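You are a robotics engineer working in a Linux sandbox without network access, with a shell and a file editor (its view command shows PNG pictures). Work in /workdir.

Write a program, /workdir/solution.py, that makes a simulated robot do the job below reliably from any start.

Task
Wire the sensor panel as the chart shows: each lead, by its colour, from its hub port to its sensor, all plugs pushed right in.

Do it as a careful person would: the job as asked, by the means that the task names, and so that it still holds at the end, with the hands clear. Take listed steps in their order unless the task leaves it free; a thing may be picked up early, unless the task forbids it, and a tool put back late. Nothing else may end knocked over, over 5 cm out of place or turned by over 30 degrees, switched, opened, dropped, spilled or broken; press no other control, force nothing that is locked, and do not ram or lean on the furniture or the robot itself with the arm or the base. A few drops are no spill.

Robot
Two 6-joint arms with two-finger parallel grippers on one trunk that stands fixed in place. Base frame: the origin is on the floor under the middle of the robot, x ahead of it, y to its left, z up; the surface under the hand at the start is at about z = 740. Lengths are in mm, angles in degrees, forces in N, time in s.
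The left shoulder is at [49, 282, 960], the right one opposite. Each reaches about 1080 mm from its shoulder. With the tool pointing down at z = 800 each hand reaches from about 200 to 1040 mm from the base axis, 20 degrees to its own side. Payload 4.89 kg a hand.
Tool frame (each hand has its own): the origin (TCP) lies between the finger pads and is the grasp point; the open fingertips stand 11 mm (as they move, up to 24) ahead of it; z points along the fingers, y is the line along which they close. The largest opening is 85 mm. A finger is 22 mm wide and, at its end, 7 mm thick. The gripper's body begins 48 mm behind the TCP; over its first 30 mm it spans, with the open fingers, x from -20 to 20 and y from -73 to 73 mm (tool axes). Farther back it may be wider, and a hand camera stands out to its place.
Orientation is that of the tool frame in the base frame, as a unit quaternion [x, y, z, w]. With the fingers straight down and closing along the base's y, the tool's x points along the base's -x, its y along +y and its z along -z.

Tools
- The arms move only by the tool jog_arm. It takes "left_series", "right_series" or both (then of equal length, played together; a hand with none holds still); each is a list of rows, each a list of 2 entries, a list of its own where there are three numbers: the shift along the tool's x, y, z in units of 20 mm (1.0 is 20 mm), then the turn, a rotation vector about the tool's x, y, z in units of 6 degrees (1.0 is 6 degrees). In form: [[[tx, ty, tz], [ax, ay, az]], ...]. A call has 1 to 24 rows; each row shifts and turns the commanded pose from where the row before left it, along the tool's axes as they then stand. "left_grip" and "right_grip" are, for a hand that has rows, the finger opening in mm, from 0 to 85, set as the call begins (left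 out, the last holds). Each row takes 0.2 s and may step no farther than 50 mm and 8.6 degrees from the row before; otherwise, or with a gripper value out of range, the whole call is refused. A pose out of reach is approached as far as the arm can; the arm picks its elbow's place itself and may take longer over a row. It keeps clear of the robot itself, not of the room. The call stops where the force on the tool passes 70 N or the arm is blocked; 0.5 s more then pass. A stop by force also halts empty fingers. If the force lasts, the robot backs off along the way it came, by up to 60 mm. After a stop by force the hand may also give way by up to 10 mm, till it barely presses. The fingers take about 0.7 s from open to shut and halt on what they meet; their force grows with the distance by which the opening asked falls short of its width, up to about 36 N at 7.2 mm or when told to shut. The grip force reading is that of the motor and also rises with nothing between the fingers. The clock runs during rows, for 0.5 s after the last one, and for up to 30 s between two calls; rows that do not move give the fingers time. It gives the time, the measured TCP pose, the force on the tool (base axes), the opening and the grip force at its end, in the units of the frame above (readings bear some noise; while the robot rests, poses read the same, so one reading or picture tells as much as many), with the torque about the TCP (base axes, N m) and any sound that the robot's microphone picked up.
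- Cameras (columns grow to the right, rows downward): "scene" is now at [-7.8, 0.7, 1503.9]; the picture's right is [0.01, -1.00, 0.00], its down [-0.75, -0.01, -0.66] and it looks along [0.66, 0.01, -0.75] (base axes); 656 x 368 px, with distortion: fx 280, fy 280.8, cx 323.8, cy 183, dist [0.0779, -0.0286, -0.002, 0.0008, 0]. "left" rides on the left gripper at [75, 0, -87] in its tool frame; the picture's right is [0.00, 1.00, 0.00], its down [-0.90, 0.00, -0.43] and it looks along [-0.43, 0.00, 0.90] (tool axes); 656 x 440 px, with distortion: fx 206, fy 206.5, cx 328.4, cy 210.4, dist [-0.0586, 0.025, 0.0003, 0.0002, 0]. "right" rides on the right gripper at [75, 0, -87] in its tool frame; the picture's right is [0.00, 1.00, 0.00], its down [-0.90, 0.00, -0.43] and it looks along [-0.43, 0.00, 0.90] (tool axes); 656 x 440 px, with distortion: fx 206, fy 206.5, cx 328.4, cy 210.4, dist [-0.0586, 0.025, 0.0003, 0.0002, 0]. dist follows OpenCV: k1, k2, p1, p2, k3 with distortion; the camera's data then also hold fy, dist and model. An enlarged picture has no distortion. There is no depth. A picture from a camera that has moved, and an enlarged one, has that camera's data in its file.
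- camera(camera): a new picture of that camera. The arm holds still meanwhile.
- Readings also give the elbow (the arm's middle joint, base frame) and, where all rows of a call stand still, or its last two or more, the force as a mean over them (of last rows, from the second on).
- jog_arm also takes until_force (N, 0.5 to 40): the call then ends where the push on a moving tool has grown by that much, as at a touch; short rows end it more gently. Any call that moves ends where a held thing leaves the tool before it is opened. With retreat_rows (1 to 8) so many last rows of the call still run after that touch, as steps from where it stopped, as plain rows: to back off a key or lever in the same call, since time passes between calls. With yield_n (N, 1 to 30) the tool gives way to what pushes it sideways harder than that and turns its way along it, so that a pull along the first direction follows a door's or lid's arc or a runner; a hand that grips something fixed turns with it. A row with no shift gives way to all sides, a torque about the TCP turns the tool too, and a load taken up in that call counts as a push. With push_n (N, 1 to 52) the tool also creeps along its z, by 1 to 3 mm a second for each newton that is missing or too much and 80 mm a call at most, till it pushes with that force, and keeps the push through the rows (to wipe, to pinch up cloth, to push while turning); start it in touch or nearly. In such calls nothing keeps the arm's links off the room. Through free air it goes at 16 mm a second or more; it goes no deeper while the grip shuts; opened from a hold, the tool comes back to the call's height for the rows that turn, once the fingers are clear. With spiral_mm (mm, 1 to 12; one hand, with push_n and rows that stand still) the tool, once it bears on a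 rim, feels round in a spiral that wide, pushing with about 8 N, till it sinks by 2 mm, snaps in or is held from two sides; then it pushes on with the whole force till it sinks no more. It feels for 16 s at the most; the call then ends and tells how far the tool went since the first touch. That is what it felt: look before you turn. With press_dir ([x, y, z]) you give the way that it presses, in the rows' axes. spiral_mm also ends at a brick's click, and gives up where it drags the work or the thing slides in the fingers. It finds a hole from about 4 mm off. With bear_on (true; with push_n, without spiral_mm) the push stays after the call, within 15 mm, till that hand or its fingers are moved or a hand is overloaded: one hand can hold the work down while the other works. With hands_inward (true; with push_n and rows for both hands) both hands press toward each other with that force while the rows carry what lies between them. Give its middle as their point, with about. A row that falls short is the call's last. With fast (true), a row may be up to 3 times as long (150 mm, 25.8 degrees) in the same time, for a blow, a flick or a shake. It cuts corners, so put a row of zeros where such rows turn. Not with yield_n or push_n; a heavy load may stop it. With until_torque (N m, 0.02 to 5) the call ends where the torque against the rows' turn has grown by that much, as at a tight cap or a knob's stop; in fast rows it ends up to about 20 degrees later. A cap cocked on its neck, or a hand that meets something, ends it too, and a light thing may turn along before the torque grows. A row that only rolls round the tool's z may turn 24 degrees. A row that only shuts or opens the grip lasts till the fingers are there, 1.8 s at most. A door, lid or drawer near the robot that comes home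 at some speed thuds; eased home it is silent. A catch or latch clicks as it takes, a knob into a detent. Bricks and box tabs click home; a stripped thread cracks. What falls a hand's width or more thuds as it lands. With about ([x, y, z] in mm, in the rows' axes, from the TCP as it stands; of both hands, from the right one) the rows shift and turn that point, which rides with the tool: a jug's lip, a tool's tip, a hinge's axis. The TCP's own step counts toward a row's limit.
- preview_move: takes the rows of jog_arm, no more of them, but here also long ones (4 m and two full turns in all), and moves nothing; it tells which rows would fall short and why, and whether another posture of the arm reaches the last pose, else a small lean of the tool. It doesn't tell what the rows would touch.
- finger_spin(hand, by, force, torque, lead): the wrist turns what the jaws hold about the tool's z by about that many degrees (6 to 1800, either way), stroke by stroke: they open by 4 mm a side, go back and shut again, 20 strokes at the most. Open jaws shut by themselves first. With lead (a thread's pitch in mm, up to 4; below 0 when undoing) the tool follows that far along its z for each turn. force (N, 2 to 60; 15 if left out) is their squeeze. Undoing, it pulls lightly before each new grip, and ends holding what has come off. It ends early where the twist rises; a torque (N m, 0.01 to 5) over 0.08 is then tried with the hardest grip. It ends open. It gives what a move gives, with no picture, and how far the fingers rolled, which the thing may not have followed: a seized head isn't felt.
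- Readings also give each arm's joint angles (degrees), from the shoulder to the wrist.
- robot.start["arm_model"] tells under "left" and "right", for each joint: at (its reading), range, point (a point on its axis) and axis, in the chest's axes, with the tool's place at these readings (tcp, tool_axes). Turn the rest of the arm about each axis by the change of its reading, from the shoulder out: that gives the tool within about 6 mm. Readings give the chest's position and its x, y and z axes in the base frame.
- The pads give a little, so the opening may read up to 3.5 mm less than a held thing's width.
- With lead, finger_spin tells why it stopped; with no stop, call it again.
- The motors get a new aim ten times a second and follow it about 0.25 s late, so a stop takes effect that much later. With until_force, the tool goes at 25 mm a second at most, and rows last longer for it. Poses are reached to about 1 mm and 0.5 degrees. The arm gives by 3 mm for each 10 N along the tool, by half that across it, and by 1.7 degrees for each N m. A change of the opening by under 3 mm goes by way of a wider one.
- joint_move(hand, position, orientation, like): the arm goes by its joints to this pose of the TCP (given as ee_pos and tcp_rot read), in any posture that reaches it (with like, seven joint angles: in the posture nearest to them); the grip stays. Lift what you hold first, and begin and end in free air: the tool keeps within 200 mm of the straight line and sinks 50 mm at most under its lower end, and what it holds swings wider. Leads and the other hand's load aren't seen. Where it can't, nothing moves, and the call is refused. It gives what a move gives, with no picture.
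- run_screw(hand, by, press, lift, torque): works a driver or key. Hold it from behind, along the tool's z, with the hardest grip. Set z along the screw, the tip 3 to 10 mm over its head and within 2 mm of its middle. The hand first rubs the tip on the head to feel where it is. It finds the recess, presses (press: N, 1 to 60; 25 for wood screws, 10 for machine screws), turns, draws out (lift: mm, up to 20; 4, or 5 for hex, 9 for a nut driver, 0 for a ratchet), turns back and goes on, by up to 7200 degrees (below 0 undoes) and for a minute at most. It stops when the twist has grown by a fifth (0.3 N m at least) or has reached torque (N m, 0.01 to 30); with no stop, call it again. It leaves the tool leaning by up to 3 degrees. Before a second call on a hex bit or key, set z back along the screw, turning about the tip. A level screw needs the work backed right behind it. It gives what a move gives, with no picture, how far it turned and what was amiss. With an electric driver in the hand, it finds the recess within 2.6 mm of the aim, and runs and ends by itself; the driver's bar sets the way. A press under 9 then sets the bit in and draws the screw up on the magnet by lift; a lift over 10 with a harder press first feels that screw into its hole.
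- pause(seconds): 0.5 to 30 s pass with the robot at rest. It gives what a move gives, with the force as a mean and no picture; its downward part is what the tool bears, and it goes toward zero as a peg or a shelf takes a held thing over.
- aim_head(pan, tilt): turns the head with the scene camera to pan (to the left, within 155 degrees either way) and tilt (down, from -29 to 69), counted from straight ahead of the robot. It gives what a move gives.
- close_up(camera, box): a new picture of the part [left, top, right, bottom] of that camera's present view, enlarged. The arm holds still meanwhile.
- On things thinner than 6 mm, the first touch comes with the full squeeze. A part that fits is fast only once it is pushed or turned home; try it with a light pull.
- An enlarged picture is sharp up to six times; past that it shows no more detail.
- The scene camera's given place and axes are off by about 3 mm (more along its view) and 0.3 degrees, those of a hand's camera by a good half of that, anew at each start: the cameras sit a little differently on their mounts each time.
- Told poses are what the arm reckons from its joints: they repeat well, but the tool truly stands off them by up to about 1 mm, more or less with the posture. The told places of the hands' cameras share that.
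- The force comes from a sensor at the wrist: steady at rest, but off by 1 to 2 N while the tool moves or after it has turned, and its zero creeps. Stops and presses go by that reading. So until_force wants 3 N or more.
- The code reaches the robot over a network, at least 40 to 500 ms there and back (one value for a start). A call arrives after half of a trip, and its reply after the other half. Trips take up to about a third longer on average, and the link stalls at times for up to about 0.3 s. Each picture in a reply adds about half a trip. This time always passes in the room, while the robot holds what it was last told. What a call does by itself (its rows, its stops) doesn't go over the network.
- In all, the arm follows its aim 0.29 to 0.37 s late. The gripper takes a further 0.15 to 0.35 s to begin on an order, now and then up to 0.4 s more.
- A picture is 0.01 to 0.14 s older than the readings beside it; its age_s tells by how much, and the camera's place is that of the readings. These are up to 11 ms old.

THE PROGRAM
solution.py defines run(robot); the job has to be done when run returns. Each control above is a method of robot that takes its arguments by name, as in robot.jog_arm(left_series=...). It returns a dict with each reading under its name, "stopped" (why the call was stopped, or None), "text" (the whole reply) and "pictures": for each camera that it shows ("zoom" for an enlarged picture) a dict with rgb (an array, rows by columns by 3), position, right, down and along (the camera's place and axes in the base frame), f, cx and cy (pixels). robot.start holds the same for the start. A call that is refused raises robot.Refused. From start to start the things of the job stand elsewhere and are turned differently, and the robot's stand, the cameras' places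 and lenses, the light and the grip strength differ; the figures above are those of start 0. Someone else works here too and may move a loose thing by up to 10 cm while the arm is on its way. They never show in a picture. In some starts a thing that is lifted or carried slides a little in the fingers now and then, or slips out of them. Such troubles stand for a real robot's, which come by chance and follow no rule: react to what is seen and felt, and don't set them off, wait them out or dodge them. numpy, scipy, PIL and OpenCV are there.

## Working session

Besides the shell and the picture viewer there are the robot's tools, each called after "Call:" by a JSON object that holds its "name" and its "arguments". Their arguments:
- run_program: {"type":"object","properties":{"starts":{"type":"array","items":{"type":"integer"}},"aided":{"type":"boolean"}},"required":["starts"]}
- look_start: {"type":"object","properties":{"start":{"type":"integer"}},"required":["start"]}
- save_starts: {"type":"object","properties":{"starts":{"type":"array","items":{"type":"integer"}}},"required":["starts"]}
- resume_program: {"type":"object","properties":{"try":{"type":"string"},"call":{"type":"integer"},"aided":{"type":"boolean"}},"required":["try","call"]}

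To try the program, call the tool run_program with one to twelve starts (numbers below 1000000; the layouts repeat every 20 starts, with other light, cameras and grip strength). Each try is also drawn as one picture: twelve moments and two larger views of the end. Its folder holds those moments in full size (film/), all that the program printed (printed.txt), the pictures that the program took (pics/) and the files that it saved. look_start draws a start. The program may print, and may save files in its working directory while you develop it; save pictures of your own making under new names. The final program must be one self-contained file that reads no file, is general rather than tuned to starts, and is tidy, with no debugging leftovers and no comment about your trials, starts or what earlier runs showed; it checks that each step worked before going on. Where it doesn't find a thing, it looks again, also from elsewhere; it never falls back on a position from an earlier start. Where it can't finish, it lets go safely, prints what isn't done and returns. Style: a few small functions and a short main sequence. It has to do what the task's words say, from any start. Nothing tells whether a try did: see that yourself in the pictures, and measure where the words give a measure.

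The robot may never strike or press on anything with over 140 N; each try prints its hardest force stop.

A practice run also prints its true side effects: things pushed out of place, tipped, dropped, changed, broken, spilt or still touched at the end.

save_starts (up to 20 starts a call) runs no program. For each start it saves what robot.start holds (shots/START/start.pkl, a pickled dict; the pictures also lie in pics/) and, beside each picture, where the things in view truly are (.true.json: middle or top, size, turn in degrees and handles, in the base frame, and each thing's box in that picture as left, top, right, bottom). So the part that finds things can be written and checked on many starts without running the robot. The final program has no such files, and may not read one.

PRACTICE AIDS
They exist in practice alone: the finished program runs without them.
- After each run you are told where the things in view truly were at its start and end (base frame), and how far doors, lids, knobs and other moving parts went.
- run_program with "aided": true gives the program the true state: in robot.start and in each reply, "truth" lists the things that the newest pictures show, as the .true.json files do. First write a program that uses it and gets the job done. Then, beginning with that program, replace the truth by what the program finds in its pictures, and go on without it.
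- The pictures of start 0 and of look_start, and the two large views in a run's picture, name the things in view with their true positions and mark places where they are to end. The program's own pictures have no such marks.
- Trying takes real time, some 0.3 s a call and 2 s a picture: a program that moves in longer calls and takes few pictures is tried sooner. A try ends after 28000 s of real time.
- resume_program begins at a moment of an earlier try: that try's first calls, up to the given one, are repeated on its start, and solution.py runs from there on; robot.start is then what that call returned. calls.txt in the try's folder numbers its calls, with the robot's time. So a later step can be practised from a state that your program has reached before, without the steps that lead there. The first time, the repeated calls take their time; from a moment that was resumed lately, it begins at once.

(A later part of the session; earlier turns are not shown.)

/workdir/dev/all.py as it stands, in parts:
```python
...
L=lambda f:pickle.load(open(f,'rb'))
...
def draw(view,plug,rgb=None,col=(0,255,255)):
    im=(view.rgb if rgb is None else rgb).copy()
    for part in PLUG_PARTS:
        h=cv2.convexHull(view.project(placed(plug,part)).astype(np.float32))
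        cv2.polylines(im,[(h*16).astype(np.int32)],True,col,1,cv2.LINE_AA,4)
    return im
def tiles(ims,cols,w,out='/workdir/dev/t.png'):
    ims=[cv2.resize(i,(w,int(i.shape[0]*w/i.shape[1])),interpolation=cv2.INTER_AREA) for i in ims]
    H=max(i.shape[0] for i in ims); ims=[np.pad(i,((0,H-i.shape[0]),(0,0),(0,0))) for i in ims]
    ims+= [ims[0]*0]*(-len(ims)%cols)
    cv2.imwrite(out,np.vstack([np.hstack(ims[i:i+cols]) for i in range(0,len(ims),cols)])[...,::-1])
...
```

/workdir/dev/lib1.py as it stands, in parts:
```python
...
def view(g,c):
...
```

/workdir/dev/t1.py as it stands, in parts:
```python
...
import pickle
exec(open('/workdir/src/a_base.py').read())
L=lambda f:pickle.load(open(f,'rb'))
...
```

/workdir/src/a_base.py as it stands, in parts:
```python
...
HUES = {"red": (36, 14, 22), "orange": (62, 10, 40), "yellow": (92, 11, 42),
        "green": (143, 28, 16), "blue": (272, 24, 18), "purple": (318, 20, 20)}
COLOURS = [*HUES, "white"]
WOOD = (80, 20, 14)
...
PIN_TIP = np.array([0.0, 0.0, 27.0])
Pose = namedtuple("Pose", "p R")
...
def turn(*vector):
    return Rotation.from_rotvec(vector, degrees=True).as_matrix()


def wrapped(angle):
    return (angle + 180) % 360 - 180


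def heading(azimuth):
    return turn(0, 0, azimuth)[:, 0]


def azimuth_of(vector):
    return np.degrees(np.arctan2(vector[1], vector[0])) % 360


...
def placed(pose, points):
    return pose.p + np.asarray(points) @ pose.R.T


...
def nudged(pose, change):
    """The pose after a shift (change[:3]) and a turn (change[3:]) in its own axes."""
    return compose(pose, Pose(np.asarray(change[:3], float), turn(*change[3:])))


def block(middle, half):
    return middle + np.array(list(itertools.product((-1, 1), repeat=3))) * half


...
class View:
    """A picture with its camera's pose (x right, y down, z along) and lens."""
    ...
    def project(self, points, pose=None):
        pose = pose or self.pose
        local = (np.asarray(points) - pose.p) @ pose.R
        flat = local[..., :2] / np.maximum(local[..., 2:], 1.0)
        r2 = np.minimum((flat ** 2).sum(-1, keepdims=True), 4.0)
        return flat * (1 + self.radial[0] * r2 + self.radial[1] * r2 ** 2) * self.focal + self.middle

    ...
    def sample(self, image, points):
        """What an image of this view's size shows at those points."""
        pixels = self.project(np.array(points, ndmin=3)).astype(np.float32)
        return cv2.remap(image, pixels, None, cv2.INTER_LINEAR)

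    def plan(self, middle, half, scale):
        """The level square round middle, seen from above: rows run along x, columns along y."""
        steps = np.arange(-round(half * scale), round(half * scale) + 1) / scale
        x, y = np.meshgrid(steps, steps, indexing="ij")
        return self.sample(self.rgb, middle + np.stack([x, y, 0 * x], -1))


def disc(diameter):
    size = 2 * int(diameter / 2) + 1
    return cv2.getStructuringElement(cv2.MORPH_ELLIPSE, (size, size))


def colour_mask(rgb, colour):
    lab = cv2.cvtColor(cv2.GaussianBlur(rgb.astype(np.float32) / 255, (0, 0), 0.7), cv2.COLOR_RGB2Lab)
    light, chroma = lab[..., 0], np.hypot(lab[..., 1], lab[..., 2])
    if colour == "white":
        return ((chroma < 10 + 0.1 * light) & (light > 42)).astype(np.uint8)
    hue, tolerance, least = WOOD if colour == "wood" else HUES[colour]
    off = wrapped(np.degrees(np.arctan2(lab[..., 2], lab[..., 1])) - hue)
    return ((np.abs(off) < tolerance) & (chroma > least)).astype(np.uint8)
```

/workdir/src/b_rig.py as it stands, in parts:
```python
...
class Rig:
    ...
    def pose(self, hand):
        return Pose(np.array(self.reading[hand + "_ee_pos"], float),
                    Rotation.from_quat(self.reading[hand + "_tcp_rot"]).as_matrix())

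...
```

```bash
cd /workdir && cp -r src dev/src_v1 && python3 - <<'EOF'
import re
p='src/a_base.py'; s=open(p).read()
old=s[s.index('def colour_mask'):]
new='''def pixel_values(image, pixels):
    return cv2.remap(image, pixels.astype(np.float32), None, cv2.INTER_LINEAR, borderMode=cv2.BORDER_REPLICATE)


def colour_mask(rgb, colour, slack=0):
    lab = cv2.cvtColor(cv2.GaussianBlur(rgb.astype(np.float32) / 255, (0, 0), 0.7), cv2.COLOR_RGB2Lab)
    light, chroma = lab[..., 0], np.hypot(lab[..., 1], lab[..., 2])
    if colour == "white":
        return ((chroma < 10 + 0.1 * light + slack) & (light > 42 - 2 * slack)).astype(np.uint8)
    hue, tolerance, least = WOOD if colour == "wood" else HUES[colour]
    off = wrapped(np.degrees(np.arctan2(lab[..., 2], lab[..., 1])) - hue)
    return ((np.abs(off) < tolerance) & (chroma > least - slack)).astype(np.uint8)
'''
s=s.replace(old,new)
open(p,'w').write(s)
EOF
cat > src/d_plug.py <<'EOF'


# ---------------------------------------------------------------- plugs

def ring(radius, z):
    return [[*radius * heading(angle)[:2], z] for angle in range(0, 360, 30)]


def rounded_block(half, radius):
    ways = np.array([way for way in itertools.product((-1, 0, 1), repeat=3) if any(way)], float)
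    ways /= np.linalg.norm(ways, axis=1, keepdims=True)
    return (block(0, np.subtract(half, radius))[:, None] + radius * ways).reshape(-1, 3)


# The convex parts of a plug: its body, the strain relief and the pin.
PLUG_PARTS = [rounded_block([5.4, 5.4, 13], 2.2), np.array(ring(3.8, -13) + ring(2.7, -22)),
              np.array(ring(1.75, 12) + ring(1.75, 25) + ring(0.9, 27))]
PLUG_CORE = np.array([[0.0, y, z] for z in (-9, -3, 3, 9) for y in (-3, 0, 3)])
LEAST_MATCH = 0.42


def outline(view, plug):
    """Points on a plug's outline in a view (in the plug's frame), and the outline's normals (pixels for 1 mm)."""
    hulls = [ConvexHull(view.project(placed(plug, part)), qhull_options="QJ") for part in PLUG_PARTS]
    scale, points, normals = view.scale(plug.p), [], []
    for part, hull in zip(PLUG_PARTS, hulls):
        for (a, b), side in zip(hull.simplices, hull.equations):
            count = round(np.linalg.norm(hull.points[a] - hull.points[b]) / scale)
            points += [part[a] + (i + 0.5) / count * (part[b] - part[a]) for i in range(count)]
            normals += [side[:2] * scale] * count
    outside = view.project(placed(plug, points)) + 0.4 * np.array(normals)
    free = np.all([(outside @ hull.equations[:, :2].T + hull.equations[:, 2]).max(1) > 0 for hull in hulls], axis=0)
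    return np.array(points)[free], np.array(normals)[free]


def edge_strength(tones, pixels, normals):
    """From 0 to 1, how clearly the picture changes along these normals rather than across them."""
    across, along = (np.linalg.norm(pixel_values(tones, pixels + way) - pixel_values(tones, pixels - way), axis=-1)
                     for way in (normals, normals[..., ::-1] * [-1, 1]))
    return across / (across + 2 * along + 0.03)


def fit_plug(view, colour, guess, leeway):
    """The pose in which a plug best matches the edges and the colour in a view, and how well (up to 1).

    leeway tells by how much the guess may be off along and about each of its axes.
    Poses are drawn at random, each round more closely about the best of the round before.
    """
    logs = np.log(cv2.GaussianBlur(view.rgb.astype(np.float32), (0, 0), 1.0) + 20)
    tones = logs - 0.6 * logs.mean(2, keepdims=True)       # shadows count for less than colours
    mask = colour_mask(view.rgb, colour, slack=7).astype(np.float32)
    random, best = np.random.default_rng(0), np.zeros((1, 6))
    for count, spread in ((16000, 40), (4000, 4), (2000, 2.5), (1500, 1.5), (1000, 1), (1000, 0.5), (1000, 0.25)):
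        spreads = np.minimum(leeway, np.repeat([spread, 2 * spread], 3)) * random.uniform(0.3, 1.3, (count, 1))
        trials = np.vstack([best, random.choice(best, count) + random.normal(0, spreads)])
        axes = guess.R @ Rotation.from_rotvec(trials[:, 3:], degrees=True).as_matrix()
        points, normals = outline(view, nudged(guess, best[0]))
        pixels = view.project(placed(guess, trials[:, None, :3]) + np.vstack([points, PLUG_CORE]) @ axes.swapaxes(1, 2))
        edges = edge_strength(tones, pixels[:, :len(points)], normals * np.clip(spread / 3, 0.4, 1.2))
        match = edges.mean(1) + 0.3 * (pixel_values(mask, pixels[:, len(points):]).mean(1) - 1)
        order = np.argsort(0.008 * ((trials / leeway) ** 2).sum(1) - match)
        best = trials[order[:count // 100 + 20]]
    return nudged(guess, best.mean(0)), match[order[0]]


def lying(middle, azimuth):
    """A plug on a level surface, its x axis up."""
    return Pose(middle, turn(0, 0, azimuth) @ turn(0, 90, 0) @ turn(0, 0, 180))


def lying_plugs(view, colour, middle, half):
    """The poses of the plugs of that colour which lie in the level square round middle."""
    scale = 2
    mask = cv2.morphologyEx(colour_mask(view.plan(middle, half, scale), colour), cv2.MORPH_CLOSE, disc(3))
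    count, labels = cv2.connectedComponents(cv2.morphologyEx(mask, cv2.MORPH_OPEN, disc(5 * scale)))
    plugs = []
    for label in range(1, count):
        points = np.argwhere(labels == label) / scale - half
        variances, axes = np.linalg.eigh(np.cov(points.T))
        width, length = np.sqrt(12 * variances)
        if 6 < width < 22 and 15 < length < 55:
            guesses = [lying(middle + [*points.mean(0), 0], azimuth_of(way * axes[:, 1])) for way in (-1, 1)]
            plug, match = max((fit_plug(view, colour, guess, [0.1, 2, 4, 8, 1, 0.1]) for guess in guesses),
                              key=lambda fit: fit[1])
            plugs += [plug] * bool(match > LEAST_MATCH)
    return plugs


def clutter(view, plug, near, far):
    """The share of the table that is not bare, from near to far on both sides of a lying plug."""
    points = [[-3, side * y, z] for side in (-1, 1) for y in np.arange(near, far) for z in range(-14, 8)]
    bare = colour_mask(view.rgb, "wood") & ~colour_mask(view.rgb, "yellow") & ~colour_mask(view.rgb, "orange")
    return 1 - view.sample(bare, placed(plug, points)).mean()


def crossing(sightings, axes):
    """The plug's pose where the lines of sight to its two ends cross, turned as little as may be from these axes."""
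    ends = []
    for end in (-PIN_TIP, PIN_TIP):
        rays = [placed(plug, end) - view.pose.p for view, plug in sightings]
        across = [np.eye(3) - np.outer(ray, ray) / (ray @ ray) for ray in rays]
        ends.append(np.linalg.solve(sum(across), sum(a @ view.pose.p for a, (view, _) in zip(across, sightings))))
    return Pose(np.mean(ends, axis=0), Rotation.align_vectors(ends[1] - ends[0], axes[:, 2])[0].as_matrix() @ axes)
EOF
cat > dev/f1.py <<'EOF'
exec(open('/workdir/dev/all.py').read())
pan=L('/workdir/dev/pan.pkl')
_fit=fit_plug; log=[]
def fit_plug(*a):
    r=_fit(*a); log.append(r); return r
ims=[]
for s in range(10):
    T=json.load(open(f'shots/{s}/pics/000_scene.true.json'))['things']
    for nm,side in (('sleft',1),('sright',-1)):
        v=View(L(f'runs/009_start{s}/{nm}.pkl')); P=pan[s]; P=P.p if hasattr(P,'p') else np.array(P).ravel()
        mid=np.array([P[0]+20,P[1]+340*side,745.5]); im=v.rgb; out=[]
        for c in COLOURS:
            log.clear(); pl=lying_plugs(v,c,mid,280)
            for a,b in zip(log[::2],log[1::2]):
                a,b=sorted((a,b),key=lambda f:-f[1]); out.append(f'{c[:2]} {a[1]:.2f}/{b[1]:.2f}')
            for p in pl: im=draw(v,p,im)
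        print(s,nm,' '.join(out)); ims.append(im)
print(v.rgb.shape,v.scale(mid))
tiles(ims[:12:2]+ims[1:6:2],3,560)
EOF
time python3 dev/f1.py
```

```text
0 sleft or 0.60/0.56 or 0.57/0.56 bl 0.64/0.60 bl 0.59/0.59 pu 0.57/0.55 pu 0.55/0.54 wh 0.59/0.54 wh 0.33/0.26 wh 0.50/0.49 wh 0.41/0.39 wh 0.33/0.31
0 sright re 0.62/0.57 re 0.60/0.57 ye 0.59/0.54 ye 0.26/0.25 gr 0.57/0.54 gr 0.55/0.52 wh 0.20/0.19 wh 0.20/0.20 wh 0.21/0.19 wh 0.38/0.38 wh 0.44/0.42
1 sleft or 0.46/0.45 bl 0.56/0.55 bl 0.55/0.54 pu 0.51/0.51 pu 0.51/0.50 wh 0.31/0.25 wh 0.49/0.45 wh 0.33/0.32 wh 0.29/0.28 wh 0.31/0.30 wh 0.43/0.42 wh 0.33/0.30 wh 0.36/0.33 wh 0.37/0.37
1 sright re 0.57/0.56 re 0.56/0.55 ye 0.43/0.39 gr 0.52/0.51 gr 0.49/0.49 wh 0.28/0.28 wh 0.32/0.31 wh 0.44/0.44 wh 0.39/0.32
2 sleft or 0.47/0.45 or 0.26/0.26 bl 0.58/0.55 bl 0.55/0.54 pu 0.56/0.53 pu 0.51/0.51 wh 0.51/0.48 wh 0.26/0.24 wh 0.47/0.47 wh 0.45/0.43 wh 0.34/0.33 wh 0.39/0.35 wh 0.41/0.40
2 sright re 0.54/0.51 re 0.55/0.54 gr 0.53/0.50 gr 0.51/0.50 wh 0.24/0.24
3 sleft or 0.53/0.51 or 0.48/0.47 bl 0.58/0.57 bl 0.56/0.55 pu 0.58/0.54 pu 0.45/0.44 wh 0.54/0.49 wh 0.48/0.47 wh 0.32/0.29 wh 0.40/0.40
3 sright re 0.59/0.55 re 0.56/0.55 ye 0.54/0.48 ye 0.46/0.45 gr 0.57/0.51 gr 0.53/0.52 wh 0.39/0.37 wh 0.36/0.35
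4 sleft or 0.58/0.54 or 0.55/0.53 bl 0.60/0.57 bl 0.57/0.57 pu 0.54/0.51 pu 0.52/0.52 wh 0.53/0.50 wh 0.50/0.49 wh 0.35/0.34 wh 0.42/0.41
4 sright re 0.62/0.57 re 0.57/0.56 ye 0.58/0.49 ye 0.52/0.51 gr 0.59/0.54 gr 0.55/0.52 wh 0.12/0.12 wh 0.26/0.24 wh 0.40/0.40 wh 0.36/0.36
5 sleft or 0.59/0.54 or 0.55/0.53 bl 0.61/0.57 bl 0.56/0.55 pu 0.55/0.53 pu 0.52/0.51 wh 0.35/0.34 wh 0.59/0.53 wh 0.52/0.51 wh 0.29/0.28 wh 0.35/0.32
5 sright re 0.61/0.56 re 0.55/0.54 ye 0.57/0.52 ye 0.50/0.48 gr 0.57/0.53 gr 0.52/0.50 wh 0.36/0.34 wh 0.44/0.44 wh 0.37/0.36
6 sleft or 0.57/0.52 or 0.53/0.51 bl 0.58/0.55 bl 0.56/0.55 pu 0.53/0.51 pu 0.53/0.52 wh 0.52/0.48 wh 0.47/0.46 wh 0.33/0.32 wh 0.37/0.35 wh 0.36/0.35
6 sright re 0.55/0.52 re 0.55/0.54 ye 0.52/0.47 ye 0.51/0.49 gr 0.51/0.47 gr 0.50/0.49 wh 0.44/0.44
7 sleft or 0.58/0.54 or 0.53/0.50 bl 0.60/0.57 bl 0.57/0.56 pu 0.55/0.53 pu 0.54/0.54 wh 0.53/0.49 wh 0.48/0.48 wh 0.43/0.43 wh 0.33/0.31
7 sright re 0.60/0.56 re 0.58/0.57 ye 0.53/0.49 ye 0.50/0.48 gr 0.54/0.52 gr 0.54/0.53 wh 0.16/0.15 wh 0.38/0.37 wh 0.47/0.44 wh 0.20/0.20
8 sleft or 0.53/0.51 or 0.50/0.48 bl 0.54/0.54 bl 0.55/0.54 pu 0.53/0.52 pu 0.52/0.51 wh 0.27/0.24 wh 0.49/0.47 wh 0.44/0.44 wh 0.34/0.34 wh 0.34/0.31 wh 0.43/0.43
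8 sright re 0.57/0.53 re 0.57/0.57 gr 0.55/0.52 gr 0.51/0.51 gr 0.20/0.19 wh 0.34/0.29 wh 0.44/0.42 wh 0.38/0.37
9 sleft bl 0.60/0.56 bl 0.55/0.54 pu 0.56/0.54 pu 0.48/0.47 wh 0.55/0.49 wh 0.28/0.28 wh 0.30/0.29 wh 0.47/0.46 wh 0.35/0.31 wh 0.40/0.40
9 sright re 0.58/0.56 re 0.57/0.55 ye 0.49/0.45 ye 0.19/0.19 gr 0.56/0.53 gr 0.53/0.51 wh 0.31/0.30 wh 0.43/0.42 wh 0.36/0.35 wh 0.30/0.30
(373, 656, 3) 0.6833962438344187
real	2m45.974s
user	2m40.765s
sys	0m14.834s
```

View /workdir/dev/t.png

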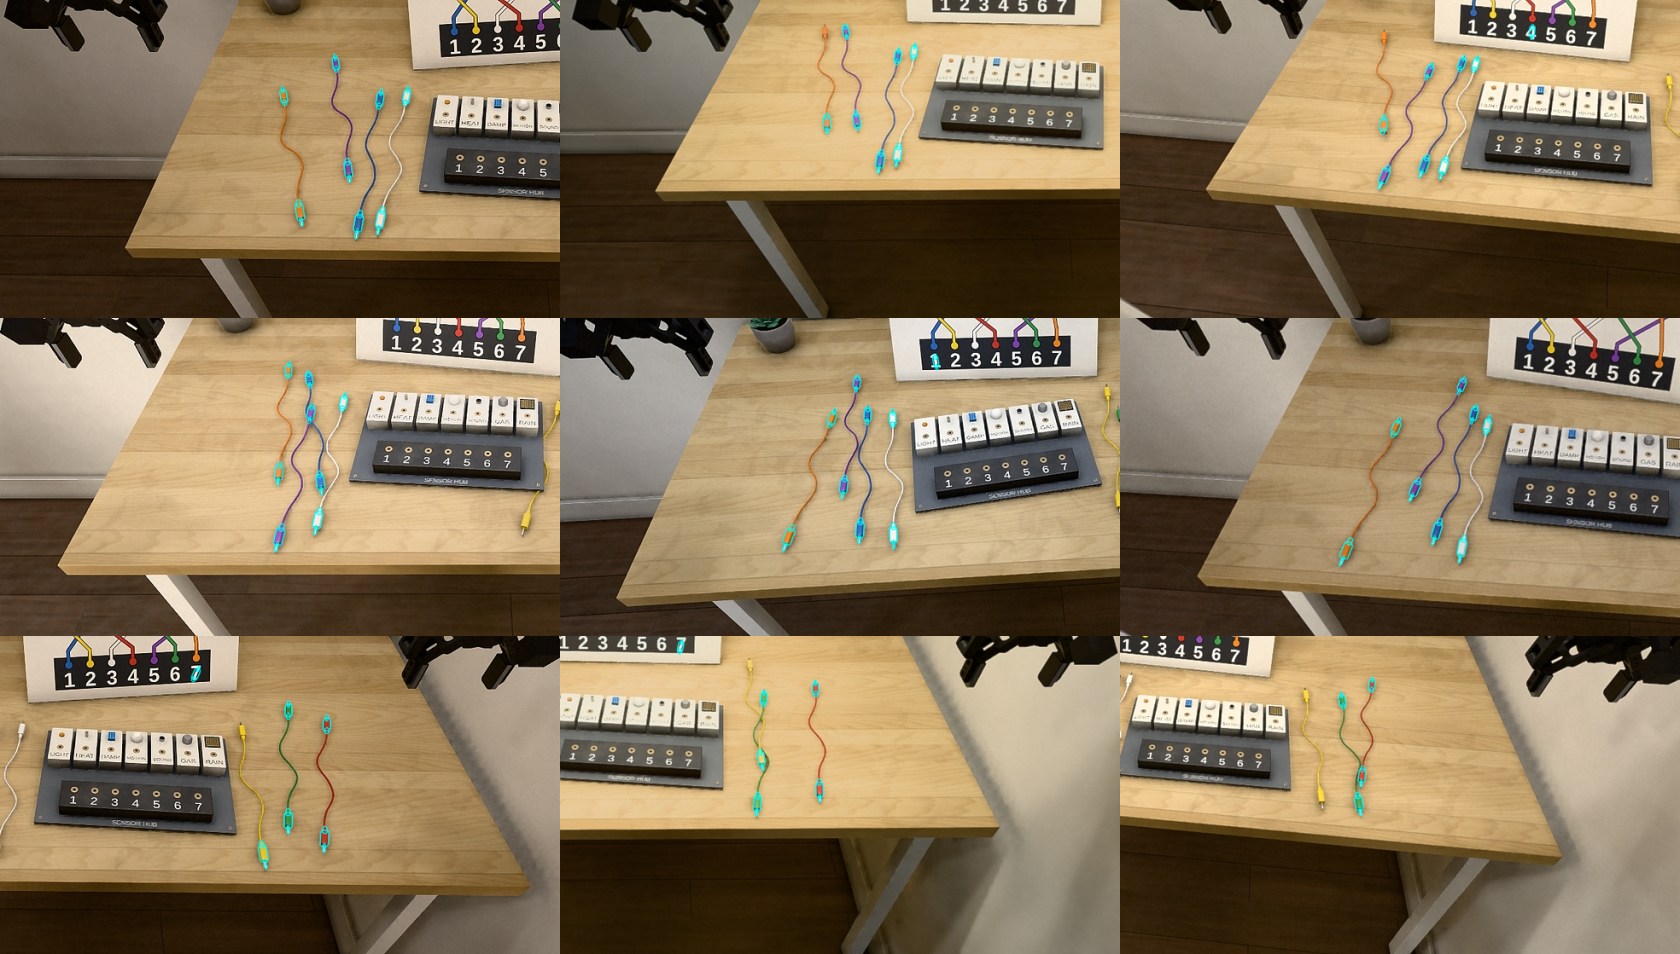

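```bash
cd /workdir && cat > dev/f2.py <<'EOF'
exec(open('/workdir/dev/all.py').read())
pan=L('/workdir/dev/pan.pkl')
def lch(x):
    l=cv2.cvtColor(np.array(x,np.float32).reshape(1,-1,3)/255,cv2.COLOR_RGB2Lab)[0]; return np.stack([l[:,0],np.hypot(l[:,1],l[:,2]),np.degrees(np.arctan2(l[:,2],l[:,1]))],-1).round()
ims=[]
for s in range(10):
    out=[]
    for nm,side,c in (('sleft',1,'orange'),('sright',-1,'yellow')):
        v=View(L(f'runs/009_start{s}/{nm}.pkl')); P=pan[s]; P=P.p if hasattr(P,'p') else np.array(P).ravel()
        mid=np.array([P[0]+20,P[1]+340*side,745.5]); pl=v.plan(mid,180,2)
        px=pl.reshape(-1,3); A=lch(px); w=np.median(px,0)
        hue=HUES[c][0]; sel=(abs(A[:,2]-hue)<14); k=np.argsort(-(A[:,1]*sel))[:600]
        out.append(f'wood {w} {lch(w)[0]} p99 {np.percentile(A[:,1],98)} {c} {np.median(px[k],0)} {np.median(A[k],0)}')
        if (s,c) in ((2,'yellow'),(8,'yellow'),(9,'orange'),(1,'yellow')): ims+=[pl,np.dstack([colour_mask(pl,c)*255]*3)]
    print(s,' | '.join(out))
tiles(ims,4,380)
EOF
python3 dev/f2.py
```

```text
0 wood [184. 151. 104.] [64. 30. 79.] p99 39.0 orange [227. 124.  24.] [62. 73. 62.] | wood [178. 145.  97.] [62. 31. 79.] p99 50.0 yellow [236. 198.  37.] [81. 76. 90.]
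1 wood [226. 191. 134.] [79. 34. 82.] p99 40.0 orange [228.  139.5  73. ] [66. 55. 60.] | wood [227. 191. 131.] [79. 35. 82.] p99 48.0 yellow [225. 190.  91.] [78. 54. 89.]
2 wood [220. 184. 128.] [77. 34. 81.] p99 40.0 orange [254. 148.  59.] [71. 70. 62.] | wood [213. 177. 121.] [74. 34. 81.] p99 50.0 yellow [254. 217.  70.] [87. 73. 91.]
3 wood [218. 184. 136.] [77. 29. 79.] p99 40.0 orange [233.  136.5  55. ] [66. 65. 61.] | wood [208. 175. 127.] [73. 29. 80.] p99 43.0 yellow [239. 206.  77.] [83. 66. 92.]
4 wood [194. 169. 127.] [70. 25. 83.] p99 40.0 orange [237. 139.  42.] [67. 70. 64.] | wood [187. 162. 120.] [68. 26. 83.] p99 45.0 yellow [235. 207.  50.] [83. 75. 94.]
5 wood [171. 145. 106.] [62. 25. 81.] p99 34.0 orange [214. 122.  32.] [60. 67. 63.] | wood [165. 138.  99.] [59. 25. 80.] p99 40.0 yellow [214. 184.  41.] [75. 70. 92.]
6 wood [218. 186. 138.] [77. 29. 81.] p99 42.0 orange [254. 150.  48.] [72. 73. 64.] | wood [205. 174. 127.] [73. 29. 81.] p99 46.0 yellow [254. 223.  57.] [89. 78. 94.]
7 wood [204. 170. 126.] [72. 28. 77.] p99 41.0 orange [226. 128.  46.] [63. 66. 61.] | wood [204. 169. 123.] [71. 29. 77.] p99 48.0 yellow [238. 204.  82.] [83. 63. 91.]
8 wood [235. 200. 143.] [82. 33. 82.] p99 46.0 orange [231.  134.   44.5] [65. 67. 63.] | wood [233. 197. 139.] [81. 34. 82.] p99 53.0 yellow [248. 218.  86.] [87. 66. 94.]
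9 wood [218. 179. 126.] [75. 33. 78.] p99 39.0 orange [213. 117.  37.] [59. 64. 60.] | wood [220. 180. 125.] [76. 34. 78.] p99 48.0 yellow [239. 201.  90.] [82. 59. 89.]
```

View /workdir/dev/t.png

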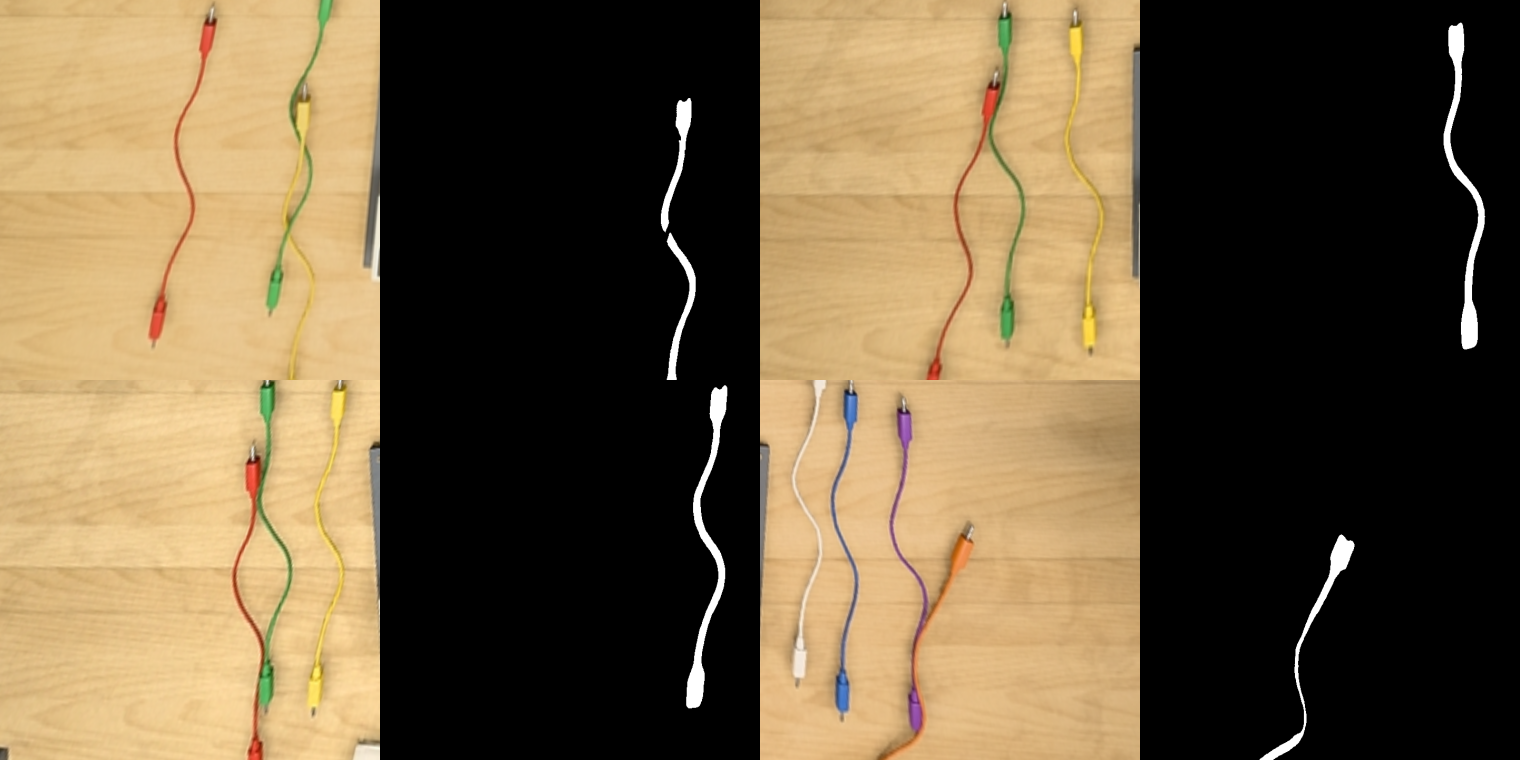

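```bash
cd /workdir && python3 - <<'EOF'
p='src/d_plug.py'; s=open(p).read()
a=s.index('def lying_plugs'); b=s.index('def clutter')
new='''def plug_filter(azimuth):
    """A filter for a lying plug: the body is filled, a cable leaves at the back, the sides and the front are free."""
    x, y = np.mgrid[-32:33, -32:33]
    along, aside, _ = np.einsum("ij,i...->j...", turn(0, 0, azimuth), [x, y, 0 * x])
    zones = ((1.0, -13, 13, 0, 5.5), (-0.8, -13, 13, 8, 13), (-0.5, 17, 28, 0, 6), (0.3, -28, -15, 0, 2.5))
    masks = [(back < along) & (along < front) & (inner <= abs(aside)) & (abs(aside) < outer)
             for _, back, front, inner, outer in zones]
    return sum(zone[0] * mask / mask.sum() for zone, mask in zip(zones, masks)).astype(np.float32)


def lying_plugs(view, colour, middle, half):
    """The rough poses of the plugs of that colour which lie in the level square round middle."""
    mask = cv2.GaussianBlur(colour_mask(view.plan(middle, half, 1), colour).astype(np.float32), (0, 0), 1.5)
    scores = np.array([cv2.filter2D(mask, -1, plug_filter(azimuth)) for azimuth in range(0, 360, 6)])
    best = scores.max(0)
    peaks = np.argwhere((best > 0.8) & (best == cv2.dilate(best, disc(31))))
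    note("peaks",[round(float(best[i,j]),2) for i,j in np.argwhere((best > 0.65) & (best == cv2.dilate(best, disc(31))))])
    return [lying(middle + [i - half, j - half, 0], 6 * scores[:, i, j].argmax()) for i, j in peaks]


'''
s=s[:a]+new+s[b:]
open(p,'w').write(s)
EOF
cat > dev/f1.py <<'EOF'
exec(open('/workdir/dev/all.py').read())
pan=L('/workdir/dev/pan.pkl')
log=[]
def note(*a): log.append(a[1])
ims=[]
for s in range(10):
    for nm,side in (('sleft',1),('sright',-1)):
        v=View(L(f'runs/009_start{s}/{nm}.pkl')); P=pan[s]; P=P.p if hasattr(P,'p') else np.array(P).ravel()
        mid=np.array([P[0]+20,P[1]+340*side,745.5]); im=v.rgb; out=[]
        for c in COLOURS:
            log.clear(); t=time.time(); pl=lying_plugs(v,c,mid,280); t=time.time()-t
            if log[0]: out.append(f'{c[:2]}{log[0]}'+' '.join(f'{azimuth_of(p.R[:,2]):.0f}'+(f'/{clutter(v,p,11,24):.2f}' if c=='white' else '') for p in pl))
            for p in pl: im=draw(v,p,im)
        print(s,nm[1],' '.join(out).replace(', ',',')); ims.append(im)
print(t)
EOF
time python3 dev/f1.py
```

```text
0 l or[1.17,0.66,1.21]198 18 bl[0.98,1.0]180 0 pu[0.99,1.03]192 12 wh[0.87,1.01,1.01,0.92,0.87,0.89,0.86,0.85,0.9,0.8,0.98,1.03,1.09,0.65,0.66,0.67,0.66,0.86,0.67,0.71,0.69,0.66,0.94,0.71,0.66,0.72]222/0.60 60/0.26 174/0.00 270/1.00 264/1.00 180/0.95 180/0.92 180/0.96 180/0.54 354/1.00 354/0.83 354/0.50 0/0.00 186/0.50 12/1.00
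0 r re[1.13,1.15]162 342 ye[1.19,0.72,0.73,1.2]180 354 gr[1.15,1.17]168 348 wh[0.93,0.9,0.69,1.04,0.72,0.75,0.78,0.8,0.69,0.82,0.75,0.76,0.86,0.85,0.7,0.87,0.87,0.83,0.88,0.92,0.74,0.89,0.84,0.87,0.89,0.77,0.81,0.81,0.73,0.67,0.66,0.84,0.86,0.78,0.71,0.85,0.87,0.76,0.73]108/1.00 126/1.00 294/0.53 6/0.50 0/0.50 168/0.55 180/0.93 180/0.97 180/0.93 180/0.97 348/0.81 276/0.44 348/0.08 0/0.94 0/1.00 0/1.00 150/1.00 156/1.00 150/1.00 168/0.50 180/1.00 24/1.00
1 l or[1.18,0.67,0.67,0.68,1.22]192 18 bl[0.88,0.95]180 6 pu[0.89,0.99]198 18 wh[0.87,0.99,0.98,0.92,0.71,0.92,1.08,0.87,0.71,0.86,0.77,0.73,0.74,0.72,0.88,0.83,0.74,0.77,0.77,0.65,0.76,0.69,0.73,0.8,0.88,1.04,1.07,0.76,0.74,0.67,0.65,0.66,0.86,0.71,0.75,0.75,0.74]222/0.28 60/0.15 180/0.03 258/0.50 240/0.52 270/1.00 174/0.50 264/1.00 30/0.60 102/1.00 354/0.89 354/0.73 348/0.33 6/0.00 192/0.04
1 r re[1.07,1.12]168 348 or[0.68] ye[1.17,0.83,0.87,1.21]180 348 30 354 gr[1.09,1.13]168 348 wh[0.76,0.76,0.91,0.87,0.89,0.66,0.66,0.7,0.87,0.7,0.72,0.86,0.77,0.77,0.77,0.84,0.8,0.65,1.06,0.89,0.73,0.76,0.65,0.67,0.86,0.66,0.66,0.65,0.66,1.09,0.7,0.88]102/0.50 180/0.50 78/0.50 282/1.00 168/0.63 168/1.00 342/0.83 342/0.17 318/0.36 270/0.00 180/1.00 192/1.00
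2 l or[1.2,0.68,0.73,0.72,0.76,0.73,0.68,1.21]198 18 bl[0.93,1.02]180 0 pu[1.05,1.09]180 0 wh[0.87,1.01,1.02,0.99,0.69,0.87,0.87,0.67,0.66,0.67,0.69,0.76,0.9,0.66,0.83,0.79,0.79,0.99,0.76,0.66,0.75,0.76,0.77,0.9,0.94,0.98,0.72,1.13,0.82,0.88,0.68,0.66,0.65,0.65,0.66,0.86,0.89,0.79,0.93,0.74,0.88,0.88,0.75]228/0.32 60/0.09 180/0.00 240/0.53 180/0.50 180/0.50 0/0.50 186/0.50 180/1.00 6/0.78 0/1.00 348/0.33 0/0.04 54/1.00 336/0.50 90/0.09 204/0.50 168/1.00 336/1.00 18/1.00
2 r re[1.08,1.12]168 348 ye[1.19,0.82,0.84,0.81,0.8,1.17]180 198 222 42 354 gr[1.16,1.18]180 0 wh[0.95,0.87,0.99,0.82,0.84,0.83,0.97,0.87,0.83,0.84,0.84,1.02,0.89,0.83,0.83,0.83,0.83,0.83,0.83,0.83,0.83,0.83,0.83,0.83,0.83,0.83,0.83,0.83,0.83,0.83,0.83,0.83,0.83,0.83,0.83,0.83,0.83,0.83,0.83,0.83,0.83,0.83,0.83,0.83,0.85,0.83,1.1,0.83,0.8,0.81,0.83,0.81,0.83,0.83,0.83,0.83,0.83,0.83,0.83,0.83,0.83,0.83,0.83,0.83,0.83,0.83,0.83,0.83,0.83,0.83,0.83,0.83,0.85,0.83,0.83,0.83,0.83,0.83,0.83,0.83,0.83,0.83,0.83,0.83,0.83,0.83,0.83,0.83,0.83,0.83,0.83,0.83,0.83,0.83,0.83,0.83,0.83,1.05,0.83,0.83,0.83,0.83,0.83,0.83,0.74,0.83,0.72,0.83,0.95,0.83,0.83,0.83,0.83,0.83,0.83,0.83,0.83,0.74,0.83,0.83,0.83,0.83,0.83,0.83,0.83,0.84,0.84,0.86,0.86,0.65,0.85,0.83,0.66,0.68,0.82]102/1.00 138/0.40 300/0.55 12/0.50 168/0.50 12/0.50 120/0.53 180/0.50 12/0.50 12/0.50 12/0.50 90/1.00 354/0.50 12/0.50 12/0.50 12/0.50 12/0.50 12/0.50 12/0.50 12/0.50 12/0.50 12/0.50 12/0.50 12/0.50 12/0.50 12/0.50 12/0.50 12/0.50 12/0.50 12/0.50 12/0.50 12/0.50 12/0.50 12/0.50 12/0.50 12/0.50 12/0.50 12/0.50 12/0.50 12/0.50 12/0.50 12/0.50 12/0.50 12/0.50 180/0.50 12/0.50 180/0.97 12/0.50 180/0.96 180/0.96 12/0.50 180/0.95 12/0.50 12/0.50 12/0.50 12/0.50 12/0.50 12/0.50 12/0.50 12/0.50 12/0.50 12/0.50 12/0.50 12/0.50 12/0.50 12/0.50 12/0.50 12/0.50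 12/0.50 12/0.50 12/0.50 12/0.50 348/0.80 12/0.50 12/0.50 12/0.50 12/0.50 12/0.50 12/0.50 12/0.50 12/0.50 12/0.50 12/0.50 12/0.50 12/0.50 12/0.50 12/0.50 12/0.50 12/0.50 12/0.50 12/0.50 12/0.50 12/0.50 12/0.50 12/0.50 12/0.50 12/0.50 348/0.09 12/0.50 12/0.50 12/0.50 12/0.50 12/0.50 12/0.50 12/0.50 12/0.50 0/1.00 12/0.50 12/0.50 12/0.50 12/0.50 12/0.50 12/0.50 12/0.50 12/0.50 12/0.50 12/0.50 12/0.50 12/0.50 12/0.50 12/0.50 12/0.50 12/0.50 12/0.50 12/0.50 264/0.01 12/0.50 12/0.50 12/0.50
3 l or[1.16,1.22]192 12 bl[0.98,1.03]192 18 pu[1.11,1.01]180 6 wh[1.08,0.87,0.99,0.87,0.66,0.65,0.7,0.82,0.89,0.77,0.65,0.82,0.8,0.81,0.72,1.19,0.78,0.75,0.9,0.98,0.66,0.66,0.66,0.66,0.71,0.65,0.67,0.85,0.65,0.73,0.66,0.85,0.71,0.93]180/0.00 270/0.50 240/0.51 174/0.50 270/1.00 48/0.82 180/1.00 180/1.00 180/1.00 0/0.00 354/0.84 348/0.39 192/0.50 204/1.00 12/1.00
3 r re[1.14,1.17]174 348 or[0.88]180 ye[1.16,1.19]162 342 gr[1.17,1.19,0.75]180 354 wh[0.79,0.66,0.96,0.86,0.66,0.89,0.66,0.85,0.79,0.79,0.8,1.03,0.78,0.84,0.91,0.75,0.75,0.79,0.66,0.86,0.66,0.66,0.71,0.66,0.82,0.85,0.69,0.72]120/0.63 180/0.58 348/0.50 168/0.72 180/1.00 180/1.00 276/0.51 348/0.16 168/0.50 342/1.00 342/1.00
4 l or[1.15,1.18]174 0 bl[1.07,0.74,1.1]186 6 pu[1.12,1.17]186 6 wh[0.71,1.1,0.93,0.85,0.87,0.66,0.72,0.66,0.7,0.82,0.9,0.83,0.8,0.86,0.81,0.81,0.65,0.9,0.75,0.74,0.95,1.04,1.2,0.66,0.7,0.73,0.68,0.85,0.66,0.7,0.67,0.75,0.88,0.74]186/0.00 240/0.65 186/0.50 258/0.99 342/1.00 6/0.50 192/0.66 186/1.00 186/1.00 186/1.00 6/0.85 90/0.44 6/1.00 6/0.00 192/0.50 18/1.00
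4 r re[1.17,1.19]186 6 ye[1.15,0.66,1.19]180 354 gr[1.17,1.2]180 0 wh[0.9,0.82,0.8,0.7,0.66,0.71,0.78,1.02,0.95,0.87,0.68,0.66,0.67,0.92,0.67,0.82,0.66,0.76,0.86,0.65,0.81,0.81,0.7,0.67,0.93,0.66,0.81,0.72,0.74,0.71,0.69,0.86,0.71,0.76,0.68,0.73,0.77,0.71,0.73]102/0.98 330/1.00 120/0.54 186/0.50 336/0.61 216/0.57 12/0.50 186/1.00 186/1.00 186/1.00 0/0.09 306/0.19 168/0.50
5 l or[1.13,1.18]180 0 bl[1.01,1.06]180 0 pu[1.12,1.16]174 0 wh[1.19,1.11,0.87,0.66,0.65,0.84,0.81,0.82,0.8,0.67,0.81,0.77,0.92,0.98,1.2,0.66,0.71,0.66,0.67,0.66,0.85,0.69,0.66,0.71,0.75]90/0.38 180/0.00 180/0.50 186/0.63 180/1.00 180/1.00 180/1.00 354/1.00 354/0.86 90/0.43 0/0.00 186/0.50
5 r re[1.16,1.18]180 0 ye[1.14,1.18]180 0 gr[1.17,1.19]180 354 wh[1.07,0.97,0.75,0.75,0.82,0.82,0.85,0.78,0.8,0.82,0.82,0.74,0.95,0.85,0.75,0.82,0.86,0.67,0.84,0.74,0.75,0.79]90/0.50 78/0.53 300/0.79 180/0.50 168/0.62 180/1.00 180/1.00 180/1.00 354/0.08 0/1.00 258/0.50 168/0.50 342/1.00
6 l or[1.16,1.21]186 6 bl[1.03,1.1]180 0 pu[1.09,1.15]192 12 wh[0.9,1.03,1.08,0.98,0.86,0.87,0.75,0.66,0.76,1.07,0.9,0.75,0.65,0.75,0.71,0.65,0.78,0.84,0.8,0.73,0.88,0.73,0.99,0.74,1.2,0.65,0.7,0.66,0.65,0.85,0.78,0.74,0.7]228/0.76 60/0.52 180/0.00 240/0.53 90/0.50 180/0.50 258/0.94 60/0.93 180/1.00 180/1.00 354/0.86 90/0.43 0/0.00 78/0.50
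6 r re[1.15,1.18]174 348 ye[1.18,0.67,0.66,1.2]180 0 gr[1.16,1.19]168 348 wh[0.99,0.69,0.71,0.92,0.94,1.0,0.83,0.7,0.65,0.69,0.65,0.89,0.88,0.67,0.84,0.8,0.8,0.8,0.82,0.94,0.75,0.71,0.87,0.73,0.65,0.86,0.66,0.67,0.73,0.82,0.82,0.85,0.67,0.74]102/1.00 18/0.81 12/0.74 114/0.53 186/0.50 90/1.00 300/0.88 180/0.65 180/1.00 180/1.00 174/1.00 354/0.11 300/0.18 168/0.50 156/1.00 180/1.00 186/1.00
7 l or[1.14,1.19]174 354 bl[1.0,1.07]180 0 pu[1.04,1.11]186 12 wh[1.06,0.83,0.94,0.87,0.86,0.68,0.67,0.65,0.79,0.75,0.75,0.78,0.89,0.81,0.83,0.8,0.79,0.67,0.68,1.18,0.65,0.98,0.65,0.65,0.68,0.86,0.66,0.66,0.7,0.65,1.0,0.8,0.75]180/0.00 102/0.50 240/0.54 174/0.51 270/1.00 60/0.96 90/1.00 180/1.00 0/0.00 84/0.43 192/0.50 12/1.00
7 r re[1.13,1.17]162 336 ye[1.16,0.66,1.18]180 0 gr[1.15,1.19]174 354 wh[0.94,0.86,0.98,0.87,0.86,0.68,0.71,1.0,0.9,0.71,0.81,0.77,0.78,0.8,0.79,0.69,1.05,0.7,0.73,0.8,0.7,0.66,0.71,0.86,0.75,0.71,0.85,0.71]84/0.97 270/0.50 108/0.52 180/0.50 78/0.50 180/0.50 354/0.50 174/0.65 180/1.00 348/0.10 294/0.17 276/0.50 342/1.00
8 l or[1.16,0.66,0.72,0.71,1.18]168 354 bl[0.93,0.99]180 6 pu[1.04,1.08]180 0 wh[0.86,0.96,1.06,0.95,0.9,0.86,0.89,0.67,0.69,0.66,0.73,0.65,0.87,0.77,0.87,0.85,0.77,0.78,0.67,0.79,0.67,0.86,0.7,0.72,0.94,0.92,0.68,1.14,0.7,0.67,0.65,0.86,0.74,0.73,0.73,0.65,0.82,0.75,1.0,0.66,0.65,0.68,0.72]216/0.48 48/0.27 180/0.00 252/0.50 78/0.50 186/0.50 186/0.50 0/0.50 294/0.97 180/0.71 6/0.84 0/1.00 90/0.44 0/0.00 186/0.50 330/1.00 6/1.00
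8 r re[1.12,1.16]180 0 or[0.76] ye[1.18,0.87,0.88,1.19]174 192 30 354 gr[1.18,1.17,0.78]180 354 wh[1.11,0.9,1.04,0.73,0.65,0.88,0.93,0.86,0.65,0.65,0.65,0.75,0.77,0.66,0.86,0.79,0.8,0.78,0.81,1.04,0.88,0.69,0.86,0.83,0.68,0.66,0.86,0.66,0.73,0.85,0.84,0.72,0.76]90/1.00 132/0.85 300/0.51 102/0.50 120/0.52 186/0.50 288/1.00 180/0.50 180/1.00 288/0.53 0/0.11 306/0.15 168/0.50 342/1.00 6/0.63
9 l or[1.08,0.95,0.92,1.07]156 120 300 342 bl[0.97,1.04]180 0 pu[1.01,0.85]180 6 wh[1.02,0.88,0.9,0.87,0.65,0.68,0.65,1.0,0.68,0.67,0.72,0.87,0.89,0.67,0.85,0.76,0.79,0.79,0.79,0.76,0.68,0.73,1.0,1.1,0.75,0.67,0.66,0.86,0.71,0.69,0.72]174/0.00 258/0.50 240/0.54 174/0.50 270/1.00 252/0.94 60/0.94 96/0.99 354/0.36 0/0.00 84/0.50
9 r re[1.14,1.18]192 12 ye[1.16,0.72,0.67,0.71,0.66,1.21]174 354 gr[1.11,1.14]180 0 wh[0.77,0.81,0.9,1.06,0.91,0.9,0.87,1.0,0.68,0.71,0.87,0.68,0.7,0.88,0.81,0.81,1.01,0.83,0.81,1.13,0.83,0.78,0.67,0.66,0.87,0.66,0.67,0.67,0.71,0.79,0.74,0.74,0.84]0/0.99 18/0.50 0/0.50 114/0.53 78/0.50 180/0.66 180/0.50 354/0.71 180/0.63 180/0.92 174/0.94 180/1.00 180/0.92 342/0.82 348/0.09 258/0.50 168/0.46 192/1.00
0.5314846038818359
real	1m37.935s
user	1m31.676s
sys	0m6.086s
```

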